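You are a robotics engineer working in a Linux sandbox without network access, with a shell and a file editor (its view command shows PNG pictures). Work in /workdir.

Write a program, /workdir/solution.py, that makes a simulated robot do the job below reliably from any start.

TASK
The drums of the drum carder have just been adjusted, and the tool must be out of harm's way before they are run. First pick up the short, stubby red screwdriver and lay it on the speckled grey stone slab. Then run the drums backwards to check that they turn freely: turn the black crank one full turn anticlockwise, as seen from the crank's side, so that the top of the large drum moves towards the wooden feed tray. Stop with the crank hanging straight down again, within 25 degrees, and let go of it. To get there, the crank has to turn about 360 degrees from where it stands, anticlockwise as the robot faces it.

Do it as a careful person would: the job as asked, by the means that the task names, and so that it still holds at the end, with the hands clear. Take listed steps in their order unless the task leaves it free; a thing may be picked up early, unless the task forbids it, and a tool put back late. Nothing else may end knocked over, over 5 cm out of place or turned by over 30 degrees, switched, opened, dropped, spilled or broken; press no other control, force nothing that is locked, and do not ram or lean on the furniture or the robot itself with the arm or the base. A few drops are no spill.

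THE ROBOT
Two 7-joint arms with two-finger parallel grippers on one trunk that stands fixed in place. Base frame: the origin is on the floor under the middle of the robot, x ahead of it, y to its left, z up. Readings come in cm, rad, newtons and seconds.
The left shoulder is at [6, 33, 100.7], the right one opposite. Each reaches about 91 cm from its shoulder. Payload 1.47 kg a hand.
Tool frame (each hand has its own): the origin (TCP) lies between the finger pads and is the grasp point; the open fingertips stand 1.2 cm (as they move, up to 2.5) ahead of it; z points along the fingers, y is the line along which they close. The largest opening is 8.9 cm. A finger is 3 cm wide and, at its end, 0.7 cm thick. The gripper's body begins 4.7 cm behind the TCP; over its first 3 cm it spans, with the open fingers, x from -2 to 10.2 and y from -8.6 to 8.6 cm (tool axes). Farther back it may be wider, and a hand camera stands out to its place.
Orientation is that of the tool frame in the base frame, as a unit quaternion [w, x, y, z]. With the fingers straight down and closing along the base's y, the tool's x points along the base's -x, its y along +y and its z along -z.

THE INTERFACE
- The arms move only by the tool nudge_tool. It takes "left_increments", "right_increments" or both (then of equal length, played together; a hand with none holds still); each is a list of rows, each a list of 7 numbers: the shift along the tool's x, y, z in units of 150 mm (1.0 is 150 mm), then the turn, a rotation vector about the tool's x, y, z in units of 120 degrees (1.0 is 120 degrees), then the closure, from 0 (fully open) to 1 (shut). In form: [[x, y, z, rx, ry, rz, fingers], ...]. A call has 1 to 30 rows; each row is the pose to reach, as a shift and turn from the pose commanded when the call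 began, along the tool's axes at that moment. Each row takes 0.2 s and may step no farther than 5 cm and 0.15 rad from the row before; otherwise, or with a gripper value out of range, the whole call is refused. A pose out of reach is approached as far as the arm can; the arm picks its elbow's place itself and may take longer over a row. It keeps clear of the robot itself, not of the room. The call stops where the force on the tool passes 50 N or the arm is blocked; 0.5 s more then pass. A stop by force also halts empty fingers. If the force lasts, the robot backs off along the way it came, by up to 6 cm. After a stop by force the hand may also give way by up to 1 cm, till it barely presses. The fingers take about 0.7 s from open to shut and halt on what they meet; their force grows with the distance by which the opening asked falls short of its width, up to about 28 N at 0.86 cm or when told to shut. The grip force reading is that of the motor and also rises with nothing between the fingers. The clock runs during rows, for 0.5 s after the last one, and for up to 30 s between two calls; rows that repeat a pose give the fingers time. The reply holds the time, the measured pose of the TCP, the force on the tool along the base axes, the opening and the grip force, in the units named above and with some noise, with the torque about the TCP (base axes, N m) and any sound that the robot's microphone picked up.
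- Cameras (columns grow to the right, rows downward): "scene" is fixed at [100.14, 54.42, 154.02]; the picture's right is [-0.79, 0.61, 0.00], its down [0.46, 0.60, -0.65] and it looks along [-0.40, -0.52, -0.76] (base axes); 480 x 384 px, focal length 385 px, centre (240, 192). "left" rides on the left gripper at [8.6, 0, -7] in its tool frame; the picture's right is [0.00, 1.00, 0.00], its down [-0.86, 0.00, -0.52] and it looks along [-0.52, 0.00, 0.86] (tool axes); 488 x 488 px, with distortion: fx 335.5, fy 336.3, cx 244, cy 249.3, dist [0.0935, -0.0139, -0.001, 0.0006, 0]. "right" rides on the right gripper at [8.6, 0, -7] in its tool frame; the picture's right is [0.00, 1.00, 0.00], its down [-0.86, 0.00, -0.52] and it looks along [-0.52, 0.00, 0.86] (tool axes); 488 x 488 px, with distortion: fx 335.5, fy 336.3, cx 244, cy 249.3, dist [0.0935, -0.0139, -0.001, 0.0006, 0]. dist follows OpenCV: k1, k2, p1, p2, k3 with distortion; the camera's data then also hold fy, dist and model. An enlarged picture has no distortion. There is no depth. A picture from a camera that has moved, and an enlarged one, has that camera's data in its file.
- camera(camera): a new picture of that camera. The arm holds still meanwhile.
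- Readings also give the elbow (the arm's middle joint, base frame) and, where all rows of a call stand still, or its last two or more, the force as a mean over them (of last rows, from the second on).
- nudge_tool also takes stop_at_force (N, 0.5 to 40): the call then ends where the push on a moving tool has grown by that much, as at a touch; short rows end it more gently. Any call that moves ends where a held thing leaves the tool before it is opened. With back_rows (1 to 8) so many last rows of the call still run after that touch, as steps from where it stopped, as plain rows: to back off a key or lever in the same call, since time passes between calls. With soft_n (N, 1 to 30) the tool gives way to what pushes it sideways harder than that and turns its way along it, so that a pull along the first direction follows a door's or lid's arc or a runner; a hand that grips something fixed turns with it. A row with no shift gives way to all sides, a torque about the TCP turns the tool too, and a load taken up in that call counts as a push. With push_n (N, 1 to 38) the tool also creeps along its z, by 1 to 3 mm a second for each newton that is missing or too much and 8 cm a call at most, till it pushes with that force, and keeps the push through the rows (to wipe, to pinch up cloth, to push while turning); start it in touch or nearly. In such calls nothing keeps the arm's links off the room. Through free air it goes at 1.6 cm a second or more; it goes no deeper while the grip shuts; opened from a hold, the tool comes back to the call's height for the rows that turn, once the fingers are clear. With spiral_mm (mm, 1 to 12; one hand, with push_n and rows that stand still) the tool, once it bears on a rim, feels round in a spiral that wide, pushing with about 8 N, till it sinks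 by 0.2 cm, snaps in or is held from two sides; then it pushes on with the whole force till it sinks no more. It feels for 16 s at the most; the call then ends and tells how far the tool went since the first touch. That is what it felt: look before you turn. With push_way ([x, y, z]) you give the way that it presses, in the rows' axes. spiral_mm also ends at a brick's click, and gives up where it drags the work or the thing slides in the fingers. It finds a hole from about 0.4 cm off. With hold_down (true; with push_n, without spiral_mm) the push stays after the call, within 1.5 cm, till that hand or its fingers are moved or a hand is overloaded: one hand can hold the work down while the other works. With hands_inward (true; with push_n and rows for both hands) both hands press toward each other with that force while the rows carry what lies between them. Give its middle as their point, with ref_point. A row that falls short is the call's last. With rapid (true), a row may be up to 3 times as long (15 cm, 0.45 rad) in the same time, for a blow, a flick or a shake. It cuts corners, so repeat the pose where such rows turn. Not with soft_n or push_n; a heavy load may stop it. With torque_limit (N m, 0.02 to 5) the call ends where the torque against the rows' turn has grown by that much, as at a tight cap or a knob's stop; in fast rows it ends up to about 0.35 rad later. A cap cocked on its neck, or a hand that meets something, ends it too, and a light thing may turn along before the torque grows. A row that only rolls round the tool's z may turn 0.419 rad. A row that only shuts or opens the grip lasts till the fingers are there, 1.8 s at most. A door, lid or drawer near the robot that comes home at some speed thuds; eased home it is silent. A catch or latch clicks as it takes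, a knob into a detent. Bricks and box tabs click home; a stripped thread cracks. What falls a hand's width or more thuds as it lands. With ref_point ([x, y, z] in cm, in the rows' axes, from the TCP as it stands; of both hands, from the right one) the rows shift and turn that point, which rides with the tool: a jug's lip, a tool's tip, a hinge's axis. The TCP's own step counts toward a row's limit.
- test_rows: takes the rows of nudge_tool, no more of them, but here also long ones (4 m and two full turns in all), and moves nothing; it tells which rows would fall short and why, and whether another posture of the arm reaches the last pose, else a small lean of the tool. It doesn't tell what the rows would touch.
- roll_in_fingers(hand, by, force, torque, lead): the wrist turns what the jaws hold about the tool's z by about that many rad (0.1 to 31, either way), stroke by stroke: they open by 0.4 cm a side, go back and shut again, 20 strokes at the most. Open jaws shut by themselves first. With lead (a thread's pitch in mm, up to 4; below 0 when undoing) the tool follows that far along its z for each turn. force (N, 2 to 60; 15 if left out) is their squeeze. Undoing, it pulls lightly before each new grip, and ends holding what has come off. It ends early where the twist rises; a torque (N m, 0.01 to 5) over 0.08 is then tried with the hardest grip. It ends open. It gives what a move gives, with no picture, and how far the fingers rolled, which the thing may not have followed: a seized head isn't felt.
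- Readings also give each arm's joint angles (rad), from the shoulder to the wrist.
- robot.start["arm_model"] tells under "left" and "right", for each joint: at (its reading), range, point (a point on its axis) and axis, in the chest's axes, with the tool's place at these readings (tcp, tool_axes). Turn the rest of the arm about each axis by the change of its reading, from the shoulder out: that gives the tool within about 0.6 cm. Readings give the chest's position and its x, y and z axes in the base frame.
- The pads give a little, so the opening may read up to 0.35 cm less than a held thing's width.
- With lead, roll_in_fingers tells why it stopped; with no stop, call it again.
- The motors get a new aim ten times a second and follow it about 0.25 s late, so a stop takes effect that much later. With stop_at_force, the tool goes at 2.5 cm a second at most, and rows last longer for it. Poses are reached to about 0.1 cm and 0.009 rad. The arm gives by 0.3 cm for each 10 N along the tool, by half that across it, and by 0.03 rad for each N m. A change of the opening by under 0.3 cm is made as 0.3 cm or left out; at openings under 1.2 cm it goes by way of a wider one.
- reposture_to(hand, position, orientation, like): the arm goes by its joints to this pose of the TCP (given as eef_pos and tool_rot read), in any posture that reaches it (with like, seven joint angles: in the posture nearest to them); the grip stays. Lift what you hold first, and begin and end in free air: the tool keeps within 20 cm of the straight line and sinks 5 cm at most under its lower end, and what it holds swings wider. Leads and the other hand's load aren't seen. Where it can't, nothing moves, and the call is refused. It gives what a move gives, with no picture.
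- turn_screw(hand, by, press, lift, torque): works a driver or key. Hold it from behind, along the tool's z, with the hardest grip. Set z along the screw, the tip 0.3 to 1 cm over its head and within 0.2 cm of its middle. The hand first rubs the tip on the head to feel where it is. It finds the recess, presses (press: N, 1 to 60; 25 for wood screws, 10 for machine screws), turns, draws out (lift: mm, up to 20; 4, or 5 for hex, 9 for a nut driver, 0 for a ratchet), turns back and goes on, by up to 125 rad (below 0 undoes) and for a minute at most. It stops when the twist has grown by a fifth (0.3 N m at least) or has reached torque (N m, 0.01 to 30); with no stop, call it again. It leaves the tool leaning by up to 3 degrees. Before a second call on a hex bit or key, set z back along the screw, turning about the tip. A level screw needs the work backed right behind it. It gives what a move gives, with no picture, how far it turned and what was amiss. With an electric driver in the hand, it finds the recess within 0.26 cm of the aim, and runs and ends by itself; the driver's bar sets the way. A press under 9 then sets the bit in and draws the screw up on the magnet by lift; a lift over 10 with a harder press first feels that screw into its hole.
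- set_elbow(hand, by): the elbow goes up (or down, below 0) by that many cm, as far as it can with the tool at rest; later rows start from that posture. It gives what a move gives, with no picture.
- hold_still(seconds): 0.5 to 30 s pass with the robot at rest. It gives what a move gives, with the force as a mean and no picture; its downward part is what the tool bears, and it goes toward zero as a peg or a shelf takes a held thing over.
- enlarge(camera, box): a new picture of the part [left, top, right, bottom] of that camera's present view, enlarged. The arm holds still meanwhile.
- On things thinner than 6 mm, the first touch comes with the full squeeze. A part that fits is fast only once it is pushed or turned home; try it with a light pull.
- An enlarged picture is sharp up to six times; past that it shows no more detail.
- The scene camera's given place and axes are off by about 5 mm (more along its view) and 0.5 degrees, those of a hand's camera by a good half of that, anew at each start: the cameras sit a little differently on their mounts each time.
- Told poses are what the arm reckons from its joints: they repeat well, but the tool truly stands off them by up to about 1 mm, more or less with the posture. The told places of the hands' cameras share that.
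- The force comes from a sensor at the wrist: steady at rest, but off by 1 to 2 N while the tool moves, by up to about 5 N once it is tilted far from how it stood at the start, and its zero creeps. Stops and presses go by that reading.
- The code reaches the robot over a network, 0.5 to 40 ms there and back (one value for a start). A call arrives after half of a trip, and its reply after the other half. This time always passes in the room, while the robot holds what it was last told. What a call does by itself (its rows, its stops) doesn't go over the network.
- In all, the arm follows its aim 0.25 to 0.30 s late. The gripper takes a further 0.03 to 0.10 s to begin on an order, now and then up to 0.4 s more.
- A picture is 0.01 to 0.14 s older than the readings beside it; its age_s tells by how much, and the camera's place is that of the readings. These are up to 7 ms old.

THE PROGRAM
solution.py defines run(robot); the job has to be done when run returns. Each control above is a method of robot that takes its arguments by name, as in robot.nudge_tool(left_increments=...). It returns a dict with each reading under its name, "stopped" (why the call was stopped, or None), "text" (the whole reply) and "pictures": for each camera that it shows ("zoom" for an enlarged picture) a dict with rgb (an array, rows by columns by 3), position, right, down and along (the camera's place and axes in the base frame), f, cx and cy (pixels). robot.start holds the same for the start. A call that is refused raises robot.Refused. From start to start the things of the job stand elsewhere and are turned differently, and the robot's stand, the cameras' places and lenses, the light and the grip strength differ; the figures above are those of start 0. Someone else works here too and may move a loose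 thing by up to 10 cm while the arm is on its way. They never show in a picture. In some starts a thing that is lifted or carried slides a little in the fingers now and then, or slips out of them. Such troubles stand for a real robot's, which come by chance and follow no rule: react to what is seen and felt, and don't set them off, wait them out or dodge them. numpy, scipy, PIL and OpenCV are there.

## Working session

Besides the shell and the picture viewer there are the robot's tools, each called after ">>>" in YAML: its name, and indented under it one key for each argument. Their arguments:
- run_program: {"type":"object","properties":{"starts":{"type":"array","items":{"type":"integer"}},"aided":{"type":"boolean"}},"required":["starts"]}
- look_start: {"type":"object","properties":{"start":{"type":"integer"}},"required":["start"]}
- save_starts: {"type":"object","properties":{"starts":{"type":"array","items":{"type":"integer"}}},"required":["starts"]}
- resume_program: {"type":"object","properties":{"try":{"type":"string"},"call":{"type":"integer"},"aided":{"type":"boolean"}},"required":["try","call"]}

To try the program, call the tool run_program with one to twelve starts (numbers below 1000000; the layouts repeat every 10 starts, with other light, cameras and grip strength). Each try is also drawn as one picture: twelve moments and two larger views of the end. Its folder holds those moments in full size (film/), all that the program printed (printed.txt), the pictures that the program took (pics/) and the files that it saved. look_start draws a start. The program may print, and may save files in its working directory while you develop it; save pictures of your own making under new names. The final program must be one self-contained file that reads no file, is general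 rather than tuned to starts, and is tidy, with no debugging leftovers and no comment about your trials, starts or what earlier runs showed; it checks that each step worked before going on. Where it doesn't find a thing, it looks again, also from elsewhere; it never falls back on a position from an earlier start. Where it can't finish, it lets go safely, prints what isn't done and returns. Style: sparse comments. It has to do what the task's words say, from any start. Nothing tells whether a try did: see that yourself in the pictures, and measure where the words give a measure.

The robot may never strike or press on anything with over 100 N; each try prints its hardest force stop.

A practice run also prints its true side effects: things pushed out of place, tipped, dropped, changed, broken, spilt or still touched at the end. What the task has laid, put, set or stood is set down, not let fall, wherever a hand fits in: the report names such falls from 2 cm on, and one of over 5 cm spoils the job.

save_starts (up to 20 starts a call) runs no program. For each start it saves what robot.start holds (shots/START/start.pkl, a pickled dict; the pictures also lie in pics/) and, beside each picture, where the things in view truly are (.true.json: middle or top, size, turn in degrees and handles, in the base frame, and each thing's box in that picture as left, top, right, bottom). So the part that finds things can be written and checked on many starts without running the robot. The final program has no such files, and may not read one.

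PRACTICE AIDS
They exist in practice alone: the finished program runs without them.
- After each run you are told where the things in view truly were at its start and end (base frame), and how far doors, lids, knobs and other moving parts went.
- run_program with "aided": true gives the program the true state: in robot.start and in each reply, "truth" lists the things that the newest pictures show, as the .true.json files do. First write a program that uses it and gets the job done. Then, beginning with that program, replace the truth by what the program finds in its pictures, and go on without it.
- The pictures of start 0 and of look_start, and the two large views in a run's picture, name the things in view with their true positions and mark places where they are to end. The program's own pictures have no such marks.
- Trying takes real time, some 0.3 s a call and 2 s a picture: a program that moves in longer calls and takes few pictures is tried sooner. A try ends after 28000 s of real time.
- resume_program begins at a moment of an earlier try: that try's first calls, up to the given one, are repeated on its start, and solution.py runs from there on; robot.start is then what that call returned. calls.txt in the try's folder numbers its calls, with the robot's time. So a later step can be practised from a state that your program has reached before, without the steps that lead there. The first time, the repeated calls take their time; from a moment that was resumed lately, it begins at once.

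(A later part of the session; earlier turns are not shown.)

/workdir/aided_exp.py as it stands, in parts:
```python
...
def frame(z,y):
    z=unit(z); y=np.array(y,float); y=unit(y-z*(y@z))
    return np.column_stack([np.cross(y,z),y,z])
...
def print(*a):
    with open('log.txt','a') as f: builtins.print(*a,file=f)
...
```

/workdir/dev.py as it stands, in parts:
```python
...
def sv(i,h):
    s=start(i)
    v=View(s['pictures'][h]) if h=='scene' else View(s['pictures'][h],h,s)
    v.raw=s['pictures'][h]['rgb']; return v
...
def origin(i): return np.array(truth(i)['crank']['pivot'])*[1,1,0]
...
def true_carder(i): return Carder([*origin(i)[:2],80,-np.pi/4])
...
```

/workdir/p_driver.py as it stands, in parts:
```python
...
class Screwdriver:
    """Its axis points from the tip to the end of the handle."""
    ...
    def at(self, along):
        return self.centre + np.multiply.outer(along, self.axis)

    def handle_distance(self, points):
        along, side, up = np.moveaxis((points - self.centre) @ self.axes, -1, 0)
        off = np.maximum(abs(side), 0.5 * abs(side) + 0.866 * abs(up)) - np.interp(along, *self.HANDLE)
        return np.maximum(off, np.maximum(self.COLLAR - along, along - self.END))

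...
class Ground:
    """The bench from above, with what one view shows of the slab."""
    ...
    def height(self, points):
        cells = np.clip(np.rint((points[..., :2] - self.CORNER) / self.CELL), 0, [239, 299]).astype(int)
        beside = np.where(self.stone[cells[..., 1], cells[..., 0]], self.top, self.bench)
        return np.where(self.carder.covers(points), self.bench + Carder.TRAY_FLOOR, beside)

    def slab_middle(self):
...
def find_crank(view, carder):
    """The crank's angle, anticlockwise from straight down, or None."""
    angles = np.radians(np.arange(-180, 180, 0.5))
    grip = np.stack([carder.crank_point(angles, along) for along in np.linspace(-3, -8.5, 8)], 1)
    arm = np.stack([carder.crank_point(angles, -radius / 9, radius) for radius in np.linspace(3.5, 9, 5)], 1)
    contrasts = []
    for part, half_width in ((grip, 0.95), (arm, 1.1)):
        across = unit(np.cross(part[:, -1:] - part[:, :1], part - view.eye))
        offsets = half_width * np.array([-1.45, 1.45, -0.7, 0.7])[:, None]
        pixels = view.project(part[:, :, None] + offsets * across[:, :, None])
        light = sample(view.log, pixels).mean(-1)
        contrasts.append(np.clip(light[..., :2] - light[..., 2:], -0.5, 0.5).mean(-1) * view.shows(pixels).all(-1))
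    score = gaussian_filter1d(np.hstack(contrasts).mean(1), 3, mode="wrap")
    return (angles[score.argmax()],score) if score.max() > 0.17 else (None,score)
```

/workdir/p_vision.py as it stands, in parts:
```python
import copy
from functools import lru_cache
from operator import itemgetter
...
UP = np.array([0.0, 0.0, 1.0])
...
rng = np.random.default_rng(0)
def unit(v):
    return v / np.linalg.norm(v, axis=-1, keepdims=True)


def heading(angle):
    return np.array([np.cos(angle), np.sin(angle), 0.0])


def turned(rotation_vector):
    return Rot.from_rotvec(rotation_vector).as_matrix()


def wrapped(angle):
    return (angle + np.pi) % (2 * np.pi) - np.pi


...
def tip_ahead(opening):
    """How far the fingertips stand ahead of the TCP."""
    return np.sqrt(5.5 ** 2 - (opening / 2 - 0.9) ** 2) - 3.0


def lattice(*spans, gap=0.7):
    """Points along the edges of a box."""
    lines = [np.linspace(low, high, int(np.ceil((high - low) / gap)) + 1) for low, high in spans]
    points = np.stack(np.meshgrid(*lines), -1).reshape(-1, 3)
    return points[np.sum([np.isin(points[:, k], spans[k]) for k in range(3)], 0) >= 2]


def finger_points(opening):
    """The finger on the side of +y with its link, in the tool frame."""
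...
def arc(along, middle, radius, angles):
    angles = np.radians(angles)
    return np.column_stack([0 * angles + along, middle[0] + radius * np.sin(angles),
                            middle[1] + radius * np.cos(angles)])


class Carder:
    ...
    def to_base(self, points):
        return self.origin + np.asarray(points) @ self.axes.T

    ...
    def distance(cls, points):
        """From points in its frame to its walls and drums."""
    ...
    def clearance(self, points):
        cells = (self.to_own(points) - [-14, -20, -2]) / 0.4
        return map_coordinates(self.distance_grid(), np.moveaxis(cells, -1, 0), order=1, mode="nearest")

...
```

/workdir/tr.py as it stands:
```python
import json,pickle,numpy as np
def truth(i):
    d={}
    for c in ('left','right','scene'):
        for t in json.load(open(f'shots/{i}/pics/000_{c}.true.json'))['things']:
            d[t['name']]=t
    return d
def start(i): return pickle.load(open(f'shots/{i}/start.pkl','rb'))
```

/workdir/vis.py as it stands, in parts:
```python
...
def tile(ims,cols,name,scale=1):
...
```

```bash
cd /workdir && sed -i 's/    return (angles\[score.argmax()\],score) if score.max() > 0.17 else (None,score)/    return angles[score.argmax()] if score.max() > 0.2 else None/' p_driver.py && cat > p_plan.py <<'E'
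from p_driver import *
# ---


def aimed(azimuth, tilt, lean=0.0):
    """The tool's axes with the camera toward the azimuth and the fingers tilted that way from straight down."""
    angles = np.stack(np.broadcast_arrays(azimuth, np.negative(lean), np.negative(tilt)), -1)
    return Rot.from_euler("ZXY", angles).as_matrix() * [1, -1, -1]


def swing_and_twist(rotation):
    """Splits the tool's axes into a turn about the vertical and a swing of the fingers from straight down."""
    axis = np.cross(-UP, rotation[..., 2])
    swing = unit(axis + 1e-12) * np.arccos(np.clip(-rotation[..., 2:, 2], -1, 1))
    twist = turned(-swing) @ rotation
    return swing, np.arctan2(twist[..., 1, 0], twist[..., 0, 0])


@lru_cache
def hand_points(opening):
    """Points on the fingers and on the rest of the hand, in the tool frame."""
    finger = finger_points(opening)
    body = [lattice((-x, x), (-5.1, 5.1), (z, z), gap=1.3) for z, x in ((-4.7, 2), (-6, 2.3), (-8.5, 2.7), (-12, 3.2))]
    body += [lattice((-5.5, -3), (-1.7, 1.7), (-12, -8.2), gap=1.8), lattice((7.4, 10.9), (-1.4, 1.4), (-10, -6.4), gap=2)]
    body += [arc(z, (0, 0), 4.4, np.arange(0, 360, 36))[:, ::-1] for z in (-15, -19, -24)]
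    return np.vstack([finger, finger * [1, -1, 1]]), np.vstack(body)


def placed(points, positions, rotations):
    return positions[:, None] + points @ rotations.transpose(0, 2, 1)


def way_out(rotation):
    """The direction in which the fingers come and go: between up and back, along their pads."""
    up = unit(UP - rotation[..., 2:, 1] * rotation[..., 1])
    return unit(up - rotation[..., 2])


def shortfall(value, least):
    return np.maximum(least - value, 0)


class Arm:
    """Tells how well tool poses suit an arm."""

    def __init__(self, hand, start):
        self.hand = hand
        self.shoulder = start["chest position"] + np.array(start["arm_model"][hand]["point"][0]) @ start["chest axes"]

    def bearing(self, position):
        away = position - self.shoulder
        return np.arctan2(away[..., 1], away[..., 0])

    def wrist(self, positions, rotations):
        fingers = rotations[..., 2]
        inward = self.shoulder - positions
        return positions - 24.7 * fingers + 7.6 * unit(inward - fingers * (inward * fingers).sum(-1, keepdims=True))

    def reach_left(self, positions, rotations):
        return 64.9 - np.linalg.norm(self.wrist(positions, rotations) - self.shoulder, axis=-1)

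    def strain(self, positions, rotations, carder):
        """Zero where the arm reaches the pose with its last joint in range and its forearm off the carder."""
        twist = abs(wrapped(swing_and_twist(rotations)[1] - self.bearing(positions)))
        wrist = self.wrist(positions, rotations)
        forearm = wrist + np.linspace(0, 0.5, 6)[:, None, None] * (self.shoulder - wrist)
        room = np.minimum(carder.clearance(forearm).min(0), wrist[:, 2] - carder.origin[2] - 3)
        return (0.3 * shortfall(self.reach_left(positions, rotations), 0.8) + 3 * shortfall(-twist, -2.4)
                + 0.3 * shortfall(room, 6.5))


@dataclass(frozen=True)
class Pinch:
    """A kind of grip: the stretch of the screwdriver that it takes and the widths that go with it."""

    stretch: tuple
    opening: float
    held: tuple
    camera_side: int = 1


PINCHES = [Pinch((-4.4, -1.3), opening, (0.3, 0.95)) for opening in (1.7, 2.3, 3.1)]
PINCHES += [Pinch((1.5, 4.2), 4.6, (1.9, 3.4), side) for side in (1, -1)]


@dataclass
class Grasp:
    pinch: Pinch
    shape: np.ndarray
    position: np.ndarray
    rotation: np.ndarray
    held: Screwdriver
    hold: float
    score: float


def rate_grasps(arm, pinch, shapes, driver, ground, slab):
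    """Poses and scores for rows of (place along the screwdriver, tilt, lean, skew); below zero won't do."""
    along, tilt, lean, skew = shapes.T
    fingers, body = hand_points(pinch.opening)
    tip, side = tip_ahead(pinch.held[0]), pinch.camera_side
    rotations = driver.axes @ aimed(skew, tilt, lean) * [side, side, 1]
    axes = driver.axes @ turned(skew[:, None] * UP)
    up = np.cross(rotations[..., 1], axes[..., 0]) * side
    positions = driver.at(along) - 1.2 * up - tip * rotations[..., 2]
    tips = placed(fingers, positions, rotations)
    sunk = shortfall((tips[..., 2] - ground.height(tips)).min(1), 0.15 + tip - tip_ahead(pinch.opening))
    positions += up * (sunk / np.maximum(up[:, 2], 0.3))[:, None]

    # The screwdriver swings into line with the pads as they close.
    def in_line(stations):
        return driver.at(along)[:, None] + (stations - along[:, None])[..., None] * axes[:, None, :, 0]

    taken = (in_line(np.linspace(*pinch.stretch, 16)) - positions[:, None]) @ rotations
    inset = np.minimum(1.5 - abs(taken[..., 0]), tip - 0.1 - taken[..., 2])
    hold = np.clip(inset, 0, 0.6).mean(1) * np.ptp(pinch.stretch)
    swung = (ground.carder.clearance(in_line(np.array([-4.6, -0.6, 2, 4]))) - [0.3, 1.4, 1.4, 1.4]).min(1)

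    points = placed(np.vstack([fingers, body]), positions, rotations)
    tips, rest = points[:, :len(fingers)], points[:, len(fingers):]
    out = way_out(rotations)[:, None]
    room = np.min([ground.carder.clearance(points + back * out).min(1) + 0.03 * back for back in (0, 1.5, 4)], 0)
    room = np.minimum(room, (rest[..., 2] - ground.height(rest)).min(1) - 1)
    spare = np.min([driver.distance(tips + back * out).min(1) for back in (0, 0.8)], 0)
    if pinch.stretch[1] < driver.COLLAR:
        nose = ((placed(fingers[fingers[:, 2] > tip - 0.5] * [1, 0, 1], positions, rotations)
                 - driver.at(along)[:, None]) @ axes)
        nose = driver.centre + (nose + along[:, None, None] * [1, 0, 0]) @ driver.axes.T
        spare = np.minimum(spare, driver.handle_distance(nose).min(1))

    onward = 8.0
    if slab is not None:
        swing = np.arccos(-rotations[:, 2, 2])
        onward = arm.reach_left(slab - 2 * heading(arm.bearing(slab)), aimed(arm.bearing(slab), swing))
    merit = (3 + np.minimum(hold, 0.9) + np.minimum(room, 0.9) + 1.5 * np.minimum(spare, 0.6) + np.minimum(swung, 0.2)
             + 0.12 * np.minimum(arm.reach_left(positions, rotations), 3) + 0.03 * np.clip(onward, -10, 8)
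             - 0.6 * abs(skew) - 0.25 * abs(lean) - 0.1 * abs(tilt - 0.4 * side))
    fault = (shortfall(room, 0.1) + shortfall(spare, 0.22) + 3 * shortfall(hold, 0.1) + shortfall(swung, -0.5)
             + arm.strain(positions, rotations, ground.carder))
    return positions, rotations, hold, np.where(fault > 0, -fault, merit)


def plan_grasp(arm, driver, ground, slab, failed=()):
    """The best grasp of the screwdriver that is unlike those that failed, or None."""
    grasps = []
    for pinch in PINCHES:
        low, high = np.array([(pinch.stretch[0] - 1, -1.1, -0.75, -0.7), (pinch.stretch[1] + 0.5, 1.3, 0.75, 0.7)])
        shapes = rng.uniform(low, high, (900, 4))
        shapes[:450, 2:] *= 0.4
        for spread in (0.08, 0.05, 0.03, 0.015, 0):
            positions, rotations, holds, scores = rate_grasps(arm, pinch, shapes, driver, ground, slab)
            for other in failed:
                alike = (other.pinch.stretch == pinch.stretch) & (abs(shapes - other.shape)[:, 1:].max(1) < 0.25)
                scores[alike & (scores > 0)] *= 0.7
            best = np.argsort(-scores)[:16]
            shapes = np.tile(shapes[best], (12, 1))
            shapes[16:] = np.clip(shapes[16:] + spread * (high - low) * rng.normal(size=shapes[16:].shape), low, high)
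        (along, _, _, skew), k = shapes[0], best[0]
        held = Screwdriver(driver.at(along), driver.yaw + skew, driver.pitch)
        held.centre = held.at(-along)
        grasps.append(Grasp(pinch, shapes[0], positions[k], rotations[k], held, holds[k], scores[k]))
    best = max(grasps, key=lambda grasp: grasp.score)
    return best if best.score > 0 else None


def plan_laying(arm, grasp, spots, costs, ground):
    """The tool's pose that lays the held screwdriver level on the cheapest spot in reach, and how it then lies."""
    turns = np.radians(np.arange(-180, 180, 6))
    index, turn = (grid.ravel() for grid in np.meshgrid(np.arange(len(spots)), turns))
    centres, yaws = spots[index] + Screwdriver.REST * UP, grasp.held.yaw + turn
    carried = turned(yaws[:, None] * UP) @ grasp.held.axes.T
    positions, rotations = centres + carried @ (grasp.position - grasp.held.centre), carried @ grasp.rotation
    points = placed(np.vstack(hand_points(grasp.pinch.opening)), positions, rotations)
    positions[:, 2] += shortfall(points[..., 2].min(1), spots[index, 2] + 0.1)
    body = placed(np.outer([-4.6, -0.6, 2, 4], [1, 0, 0]), centres, turned(yaws[:, None] * UP))
    room = np.minimum(ground.carder.clearance(points).min(1), ground.carder.clearance(body).min(1) - 1.5)
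    merit = (0.5 * np.minimum(room, 3) + 0.2 * np.minimum(arm.reach_left(positions, rotations), 4)
             - 0.6 * abs(turn) - costs[index])
    merit[(room < 0.15) | (arm.strain(positions, rotations, ground.carder) > 0)] = -np.inf
    k = merit.argmax()
    return (positions[k], rotations[k], Screwdriver(centres[k], yaws[k])) if merit[k] > -np.inf else None
E
sed -i 's/^from functools import lru_cache/from dataclasses import dataclass\nfrom functools import lru_cache/' p_vision.py
cat > t23.py <<'E'
from dev import *
from p_plan import *
import time
def show(g): return None if g is None else f'{g.pinch.stretch[0]:.1f} w{g.pinch.opening} s{g.pinch.camera_side} {g.shape[0]:.1f} {np.degrees(g.shape[1:]).round()} hold {g.hold:.2f} sc {g.score:.2f}'
if __name__=='__main__':
  for i in (0,1,2,3,9):
    c=true_carder(i); G=Ground(sv(i,'scene'),c); arm=Arm('left',start(i)); slab=G.slab_middle()
    d=Screwdriver(c.to_base([15.3,23.3,5.93]),-np.pi/4); t=time.time(); g=plan_grasp(arm,d,G,slab); print(i,show(g),round(time.time()-t,1),arm.reach_left(g.position,g.rotation).round(1))
    t=time.time(); r=plan_laying(arm,g,slab[None],np.zeros(1),G); print('   ',r and (r[0],np.degrees(r[2].yaw)),round(time.time()-t,1))
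E
python t23.py
```

```text
0 -4.4 w1.7 s1 -2.9 [36.  9.  2.] hold 0.49 sc 5.76 1.0 2.5
    (array([69.37, 30.53, 84.84]), np.float64(-43.26468667468086)) 0.0
1 -4.4 w1.7 s1 -3.1 [17.  6. -0.] hold 1.04 sc 6.40 1.0 3.0
    (array([67.38, 40.06, 84.69]), np.float64(-45.00095589858324)) 0.0
2 -4.4 w1.7 s1 -3.3 [18.  5. -0.] hold 0.93 sc 6.37 1.1 2.7
    (array([52.15, 16.2 , 84.69]), np.float64(-45.10479385586281)) 0.0
3 -4.4 w1.7 s1 -3.0 [28.  6. -0.] hold 0.63 sc 6.10 1.0 2.9
    (array([56.33, 22.8 , 84.79]), np.float64(-45.15634643744387)) 0.0
9 -4.4 w1.7 s1 -2.7 [38.  9.  3.] hold 0.48 sc 5.53 1.0 1.4
    (array([77.26, 34.18, 84.84]), np.float64(-42.239531590344434)) 0.0
```

```bash
cd /workdir && ls && cat p_vision.py
```

```text
aided_exp.py
dev.py
geo.py
kin.py
lib0.py
p_driver.py
p_plan.py
p_vision.py
pics
runs
shots
solution.py
start0
t1.py
t10.py
t11.py
t12.py
t13.py
t14.py
t15.py
t16.py
t17.py
t18.py
t19.py
t2.py
t20.py
t21.py
t22.py
t23.py
t3.py
t4.py
t5.py
t6.py
t7.py
t8.py
t9.py
tr.py
v
vis.py
import copy
from dataclasses import dataclass
from functools import lru_cache
from operator import itemgetter

import cv2
import numpy as np
from scipy.ndimage import gaussian_filter1d, map_coordinates
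from scipy.optimize import least_squares
from scipy.spatial.transform import Rotation as Rot

UP = np.array([0.0, 0.0, 1.0])
HANDS = ("left", "right")
OPEN = 8.88
BENCH_HEIGHT = 80.0
rng = np.random.default_rng(0)


def unit(v):
    return v / np.linalg.norm(v, axis=-1, keepdims=True)


def heading(angle):
    return np.array([np.cos(angle), np.sin(angle), 0.0])


def turned(rotation_vector):
    return Rot.from_rotvec(rotation_vector).as_matrix()


def wrapped(angle):
    return (angle + np.pi) % (2 * np.pi) - np.pi


def tool_pose(readings, hand):
    w, x, y, z = readings[hand + "_tool_rot"]
    return np.array(readings[hand + "_eef_pos"], float), Rot.from_quat([x, y, z, w]).as_matrix()


def tip_ahead(opening):
    """How far the fingertips stand ahead of the TCP."""
    return np.sqrt(5.5 ** 2 - (opening / 2 - 0.9) ** 2) - 3.0


def lattice(*spans, gap=0.7):
    """Points along the edges of a box."""
    lines = [np.linspace(low, high, int(np.ceil((high - low) / gap)) + 1) for low, high in spans]
    points = np.stack(np.meshgrid(*lines), -1).reshape(-1, 3)
    return points[np.sum([np.isin(points[:, k], spans[k]) for k in range(3)], 0) >= 2]


def finger_points(opening):
    """The finger on the side of +y with its link, in the tool frame."""
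    face, tip = opening / 2, tip_ahead(opening)
    swing = np.arcsin((face - 0.9) / 5.5) + 0.41
    knuckle = [3.5 + 5.7 * np.sin(swing), 5.7 * np.cos(swing) - 9.35]
    link = np.vstack([np.linspace([face + 1.5, tip - 4], knuckle, 8), np.linspace(knuckle, [4.5, -9], 5)])
    return np.vstack([lattice((-1.55, 1.55), (face, face + 0.72), (tip - 4, tip)),
                      lattice((-0.9, 0.9), (face + 1.4, face + 1.4), (tip - 4, tip - 0.9)),
                      lattice((-1.5, 1.5), (face + 1.5, face + 1.5), (tip - 5.2, tip - 4)),
                      np.insert(link, 0, 0.8, axis=1), np.insert(link, 0, -0.8, axis=1)])


def sample(image, pixels):
    grid = pixels.reshape(len(pixels), -1, 2).astype(np.float32)
    values = cv2.remap(image, grid, None, cv2.INTER_LINEAR, borderMode=cv2.BORDER_REPLICATE)
    return values.reshape(pixels.shape[:-1] + image.shape[2:])


class View:
    """A picture with its camera; a hand's picture also knows where the fingers are."""

    def __init__(self, picture, hand=None, readings=None):
        self.log = np.log(cv2.GaussianBlur(picture["rgb"].astype(np.float32), (0, 0), 0.7) + 12)
        self.told = np.array(picture["position"], float), np.column_stack([picture[k] for k in ("right", "down", "along")])
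        self.eye, self.axes = self.told
        self.focal = np.array([picture["f"], picture.get("fy", picture["f"])])
        self.centre = np.array([picture["cx"], picture["cy"]]) - 0.5
        self.dist = np.array(picture.get("dist", np.zeros(5)), float)
        self.hand = hand
        if hand:
            self.position, self.rotation = tool_pose(readings, hand)
            self.opening = readings[hand + "_width"]

    def mounted(self, mount):
        """The same picture with its camera shifted and turned on the hand."""
        view = copy.copy(self)
        view.eye = self.told[0] + self.rotation @ mount[:3]
        view.axes = turned(self.rotation @ mount[3:]) @ self.told[1]
        return view

    def project(self, points):
        seen = (points - self.eye) @ self.axes
        depth = np.maximum(seen[..., 2], 0.5)
        x, y = seen[..., 0] / depth, seen[..., 1] / depth
        k1, k2, p1, p2, k3 = self.dist
        r2 = np.minimum(x * x + y * y, 2.0)
        gain = 1 + r2 * (k1 + r2 * (k2 + r2 * k3))
        bent = np.stack([x * gain + 2 * p1 * x * y + p2 * (r2 + 2 * x * x),
                         y * gain + p1 * (r2 + 2 * y * y) + 2 * p2 * x * y], -1)
        return bent * self.focal + self.centre

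    def rays(self, pixels):
        flat = cv2.undistortPoints(((pixels - self.centre) / self.focal)[:, None], np.eye(3), self.dist)[:, 0]
        return unit(np.column_stack([flat, np.ones(len(flat))])) @ self.axes.T

    def on_level(self, pixels, height):
        rays = self.rays(pixels)
        return self.eye + rays * ((height - self.eye[2]) / np.minimum(rays[:, 2:], -1e-3))

    def inside(self, pixels):
        return np.all((pixels >= 2) & (pixels <= np.array(self.log.shape[1::-1]) - 3), -1)

    def shows(self, pixels):
        """Whether these pixels are in the picture and not behind the fingers."""
        hidden = np.zeros(self.log.shape[:2], np.uint8)
        for side in (-1, 1) if self.hand else ():
            finger = (finger_points(self.opening) * [1.1, 1, 1] + [0, -0.1, 0.1]) * [1, side, 1]
            corners = self.project(finger @ self.rotation.T + self.position).astype(np.int32)
            cv2.fillConvexPoly(hidden, cv2.convexHull(corners), 1)
        return self.inside(pixels) & (sample(hidden, pixels) == 0)

    def finger_edges(self):
        face, tip = self.opening / 2, tip_ahead(self.opening) - 0.1
        edges = pieces([((1, face, tip), (-1, face, tip)), ((-1.5, face, tip - 0.6), (-1.5, face, tip - 2.4)),
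                        ((1.5, face + 0.7, tip - 0.5), (1.5, face + 0.7, tip - 1.2))], 0.5)
        return np.vstack([edges, edges * [1, -1, 1]]) @ self.rotation.T + self.position


def chain(*corners):
    return list(zip(corners[:-1], corners[1:]))


def pieces(segments, length):
    """Cuts line segments into pieces of about that length."""
    cut = []
    for start, end in np.array(segments, float):
        cut += chain(*np.linspace(start, end, max(2, round(np.linalg.norm(end - start) / length) + 1)))
    return np.array(cut)


class EdgeFit:
    """Fits parameters so that outline(parameters), a list of pieces in pixels per view, lies on edges."""

    def __init__(self, outline, views, spread):
        self.outline, self.views, self.spread = outline, views, np.array(spread, float)

    def measure(self, parameters, reach):
        """Edge strength beside each piece per half pixel, and how each parameter moves the piece."""
        here = self.outline(parameters)
        ends = np.concatenate(here)
        normals = unit((ends[:, 1] - ends[:, 0])[:, ::-1] * [1, -1] + 1e-9)
        moved = np.array([np.concatenate(self.outline(parameters + step)) for step in np.diag(self.spread / 100)])
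        slopes = 100 * ((moved - ends).mean(2) * normals).sum(-1)
        reach = reach(np.linalg.norm(slopes, axis=0).max())
        along = np.linspace(0.06, 0.94, 9)[:, None, None]
        across = np.arange(-2 * reach - 2, 2 * reach + 3)[:, None] / 2 * normals[:, None, None]
        spots = ends[:, None, :1] * (1 - along) + ends[:, None, 1:] * along + across
        groups = np.split(spots, np.cumsum([len(part) for part in here])[:-1])
        colours = np.concatenate([sample(v.log, g).mean(1) for v, g in zip(self.views, groups) if len(g)])
        step = np.linalg.norm(colours[:, 4:] - colours[:, :-4], axis=-1)
        return step / (step + 0.3), slopes, reach

    def search(self, guess):
        best = np.array(guess, float)
        for stage in (1.0, 0.35):
            strength, slopes, reach = self.measure(best, lambda sway: int(np.clip(3 * stage * sway, 6, 90)))
            shift, scale, rows = 0 * best, np.eye(len(best)) * stage, np.arange(len(strength))
            for count in (3000, 600, 400, 300, 300, 300):
                blur = np.clip(0.5 * np.median(np.linalg.norm(scale @ slopes, axis=0)), 0.7, 8)
                trials = shift + np.vstack([0 * shift, rng.normal(size=(count, len(best))) @ scale])
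                places = np.clip(np.rint(2 * (trials @ slopes + reach)), 0, 4 * reach).astype(int)
                score = gaussian_filter1d(strength, blur, axis=1)[rows, places].mean(1)
                score -= 0.01 * (((best - guess) / self.spread + trials) ** 2).sum(1)
                elite = trials[np.argsort(-score)[:24]]
                shift, scale = elite[0], np.linalg.cholesky(np.cov(elite.T) + 0.1 * scale.T @ scale).T
            best = best + shift * self.spread
        return best

    def settle(self, guess, expected):
        """The nearest best fit, and the share of the pieces that lie on an edge there."""
        best = np.array(guess, float)
        for window in (4, 4, 3, 2, 2):
            strength, slopes, reach = self.measure(best, lambda sway: 7)
            offsets = np.arange(-2 * reach, 2 * reach + 1) / 2
            peaks = np.argmax(strength * np.exp(-0.5 * (offsets / window) ** 2), 1)
            around = strength ** 4 * np.exp(-0.5 * (offsets - offsets[peaks, None]) ** 2) + 1e-12
            gaps, sure = around @ offsets / around.sum(1), strength[np.arange(len(peaks)), peaks]
            shift = 0 * best
            for _ in range(4):
                weights = sure / (1 + ((gaps - shift @ slopes) / (0.4 * window)) ** 2)
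                shift = np.linalg.solve((slopes * weights) @ slopes.T + np.eye(len(best)),
                                        slopes @ (weights * gaps) + (expected - best) / self.spread)
            best = best + shift * self.spread
        return best, float(np.mean((sure > 0.2) & (np.abs(gaps) < 1.5)))


def box_distance(points, low, high):
    beyond = np.maximum(np.subtract(low, points), points - high)
    return np.linalg.norm(np.maximum(beyond, 0), axis=-1) + np.minimum(beyond.max(-1), 0)


def drum_distance(points, start, end, middle, radius):
    beyond = np.stack([np.linalg.norm(points[..., 1:] - middle, axis=-1) - radius,
                       np.maximum(start - points[..., 0], points[..., 0] - end)], -1)
    return np.linalg.norm(np.maximum(beyond, 0), axis=-1) + np.minimum(beyond.max(-1), 0)


def arc(along, middle, radius, angles):
    angles = np.radians(angles)
    return np.column_stack([0 * angles + along, middle[0] + radius * np.sin(angles),
                            middle[1] + radius * np.cos(angles)])


class Carder:
    """Its frame starts at bench height under the crank's hub: x along the drums, y toward the tray."""

    TRAY_FLOOR, CRANK_RADIUS = 4.6, 10.38
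    LARGE, SMALL = (0, 10), (13.6, 8.9)
    EDGES = pieces(
        chain((2.95, 20, 9.25), (2.95, 23.55, 6.55), (2.95, 28.1, 6.55), (31.3, 28.1, 6.55), (31.3, 23.5, 6.55))
        + chain((4.45, 24, 6.55), (4.45, 26.6, 6.55), (29.55, 26.6, 6.55), (29.55, 23.5, 6.55))
        + chain((2.95, -11.7, 7), (2.95, -11.7, 4.05), (2.95, 28.1, 4.05), (31.3, 28.1, 4.05), (31.3, 28.1, 6.55))
        + chain((2.95, -7.5, 9.25), (2.95, -7.5, 12.9), (2.95, 6.15, 12.9), (2.95, 6.15, 9.25), (2.95, 9, 9.25))
        + chain((2.95, 10.8, 12.4), (2.95, 19.65, 12.4), (2.95, 19.65, 9.25), (2.95, 10.8, 9.25))
        + chain((4.45, -7.5, 12.9), (4.45, 6.15, 12.9))
        + chain(*arc(5.05, LARGE, 8.4, np.linspace(-75, 75, 13)))
        + chain(*arc(28.4, (13.6, 9.3), 8.35, np.linspace(0, 115, 11))), 1.5)

    def __init__(self, place):
        self.place = np.array(place, float)
        self.origin, self.axes = self.place[:3], turned(self.place[3] * UP)

    def to_base(self, points):
        return self.origin + np.asarray(points) @ self.axes.T

    def to_own(self, points):
        return (points - self.origin) @ self.axes

    @classmethod
    def distance(cls, points):
        """From points in its frame to its walls and drums."""
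        ramp = np.minimum(points[..., 2] - 6.55, (points[..., 1:] - [20, 9.25]) @ [0.605, 0.796])
        walls = [np.maximum(box_distance(points, (x, -11.7, 0), (x + 1.6, 28.1, 9.25)), ramp) for x in (2.95, 29.6)]
        return np.min(walls + [
            box_distance(points, (3, 26.6, 4), (31.2, 28.1, 6.55)),
            box_distance(points, (2.95, -7.5, 9), (4.45, 6.15, 12.9)),
            box_distance(points, (2.95, 9.8, 9), (4.9, 19.65, 12.4)),
            box_distance(points, (-1.5, -3, -1.5), (2, 1.6, 11.6)),
            drum_distance(points, 5.2, 28, cls.LARGE, 8.4), drum_distance(points, 7, 27, cls.LARGE, 9.8),
            drum_distance(points, 5.2, 28, cls.SMALL, 4.4), drum_distance(points, 28, 29, cls.SMALL, 8.4)], 0)

    @classmethod
    @lru_cache
    def distance_grid(cls):
        return cls.distance(np.moveaxis(np.mgrid[-14:44:0.4, -20:42:0.4, -2:30:0.4], 0, -1).astype(np.float32))

    def clearance(self, points):
        cells = (self.to_own(points) - [-14, -20, -2]) / 0.4
        return map_coordinates(self.distance_grid(), np.moveaxis(cells, -1, 0), order=1, mode="nearest")

    def covers(self, points):
        x, y, _ = np.moveaxis(self.to_own(points), -1, 0)
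        return (x > 2.95) & (x < 31.3) & (y > -11.7) & (y < 28.1)

    def crank_point(self, angle, along, radius=CRANK_RADIUS):
        return self.to_base(arc(along, self.LARGE, -radius, np.degrees(np.atleast_1d(angle))))

    def visible_edges(self, view):
        middles = self.EDGES.mean(1)
        sight = middles[:, None] + unit(self.to_own(view.eye) - middles)[:, None] * np.r_[0.4:4:0.3, 4:35][:, None]
        floor = box_distance(sight, (3, 0, 4.05), (31.2, 28, self.TRAY_FLOOR))
        free = np.minimum(self.distance(sight), floor).min(1) > -0.12
        return self.EDGES[free & view.shows(view.project(self.to_base(self.EDGES))).all(1)]


def guess_carders(view):
    """Places where the colours fit grey drums behind a pale wooden tray, the best first."""
    warmth = view.log[..., 0] - view.log[..., 2]
    light = view.log.mean(-1) - np.median(view.log.mean(-1))
    grey = np.exp(-((warmth + 0.05) / 0.25) ** 2 - (light / 0.8) ** 2)
    pale = np.exp(-((warmth - 0.6) / 0.35) ** 2) * np.clip(2.5 * light, 0, 1)
    wood = np.exp(-((warmth - 0.85) / 0.4) ** 2)
    parts = [
        (grey, np.vstack([arc(x, Carder.LARGE, 9.5, np.arange(-20, 61, 20)) for x in (8, 14, 20, 26)])),
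        (grey, np.vstack([arc(x, Carder.SMALL, 4, np.array([0, 45])) for x in (8, 14, 20, 26)])),
        (pale, [(x, y, 6) for x in (4, 9, 15, 21, 26, 30) for y in (24, 27)]),
        (wood, [(3, y, 6.5) for y in range(-10, 27, 4)] + list(arc(28, Carder.SMALL, 7, np.arange(0, 91, 30))))]
    parts = [(cv2.GaussianBlur(image, (0, 0), 2), np.array(points, float)) for image, points in parts]

    def score(places):
        total = 0
        for image, points in parts:
            pixels = view.project(places[:, None, :3] + points @ turned(-places[:, 3:] * UP))
            total += np.log(np.where(view.inside(pixels), sample(image, pixels), 0.15).mean(1) + 0.05)
        return total

    places = np.stack(np.meshgrid(np.arange(28, 80, 2.5), np.arange(-45, 35, 2.5), [BENCH_HEIGHT],
                                  np.radians(np.arange(-110, 81, 7.5))), -1).reshape(-1, 4)
    ranked = places[np.argsort(-score(places))]
    for _ in range(3):
        near = ranked[0] + rng.normal(size=(1500, 4)) * [1.5, 1.5, 0, 0.07]
        yield Carder(near[np.argsort(-score(near))[:15]].mean(0))
        ranked = ranked[np.linalg.norm((ranked - ranked[0]) * [1, 1, 0, 20], axis=1) > 5]


def find_mount(view):
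    """How a hand's camera sits off its told place, going by the fingers' edges."""
    edges = view.finger_edges()
    fit = EdgeFit(lambda shift: [view.mounted(np.r_[shift, 0, 0, 0]).project(edges)], [view], [0.35] * 3)
    return np.r_[fit.search(np.zeros(3)), 0, 0, 0]


def fit_carder(carder, mounts, views, doubt):
    """Fits the carder and both cameras' mounts to the hands' views; also gives the share of edges found."""
    views = [view.mounted(mounts[view.hand]) for view in views]
    edges = [carder.visible_edges(view) for view in views]
    if sum(map(len, edges)) < 20:
        return carder, mounts, 0.0
    place = EdgeFit(lambda p: [v.project(Carder(p).to_base(e)) for v, e in zip(views, edges)],
                    views, np.array([1, 1, 0.6, 0.03]) * doubt).search(carder.place)
    edges = [Carder(place).visible_edges(view) for view in views]
    fingers = [view.finger_edges() for view in views]

    def outline(p):
        return [view.mounted(p[4:10] if view.hand == "left" else p[10:]).project(np.vstack([Carder(p[:4]).to_base(e), f]))
                for view, e, f in zip(views, edges, fingers)]

    fit = EdgeFit(outline, views, [2, 2, 1, 0.05] + 2 * ([0.25] * 3 + [0.005] * 3))
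    best, found = fit.settle(np.r_[place, mounts["left"], mounts["right"]], np.r_[place, np.zeros(12)])
    return Carder(best[:4]), {"left": best[4:10], "right": best[10:]}, found
```

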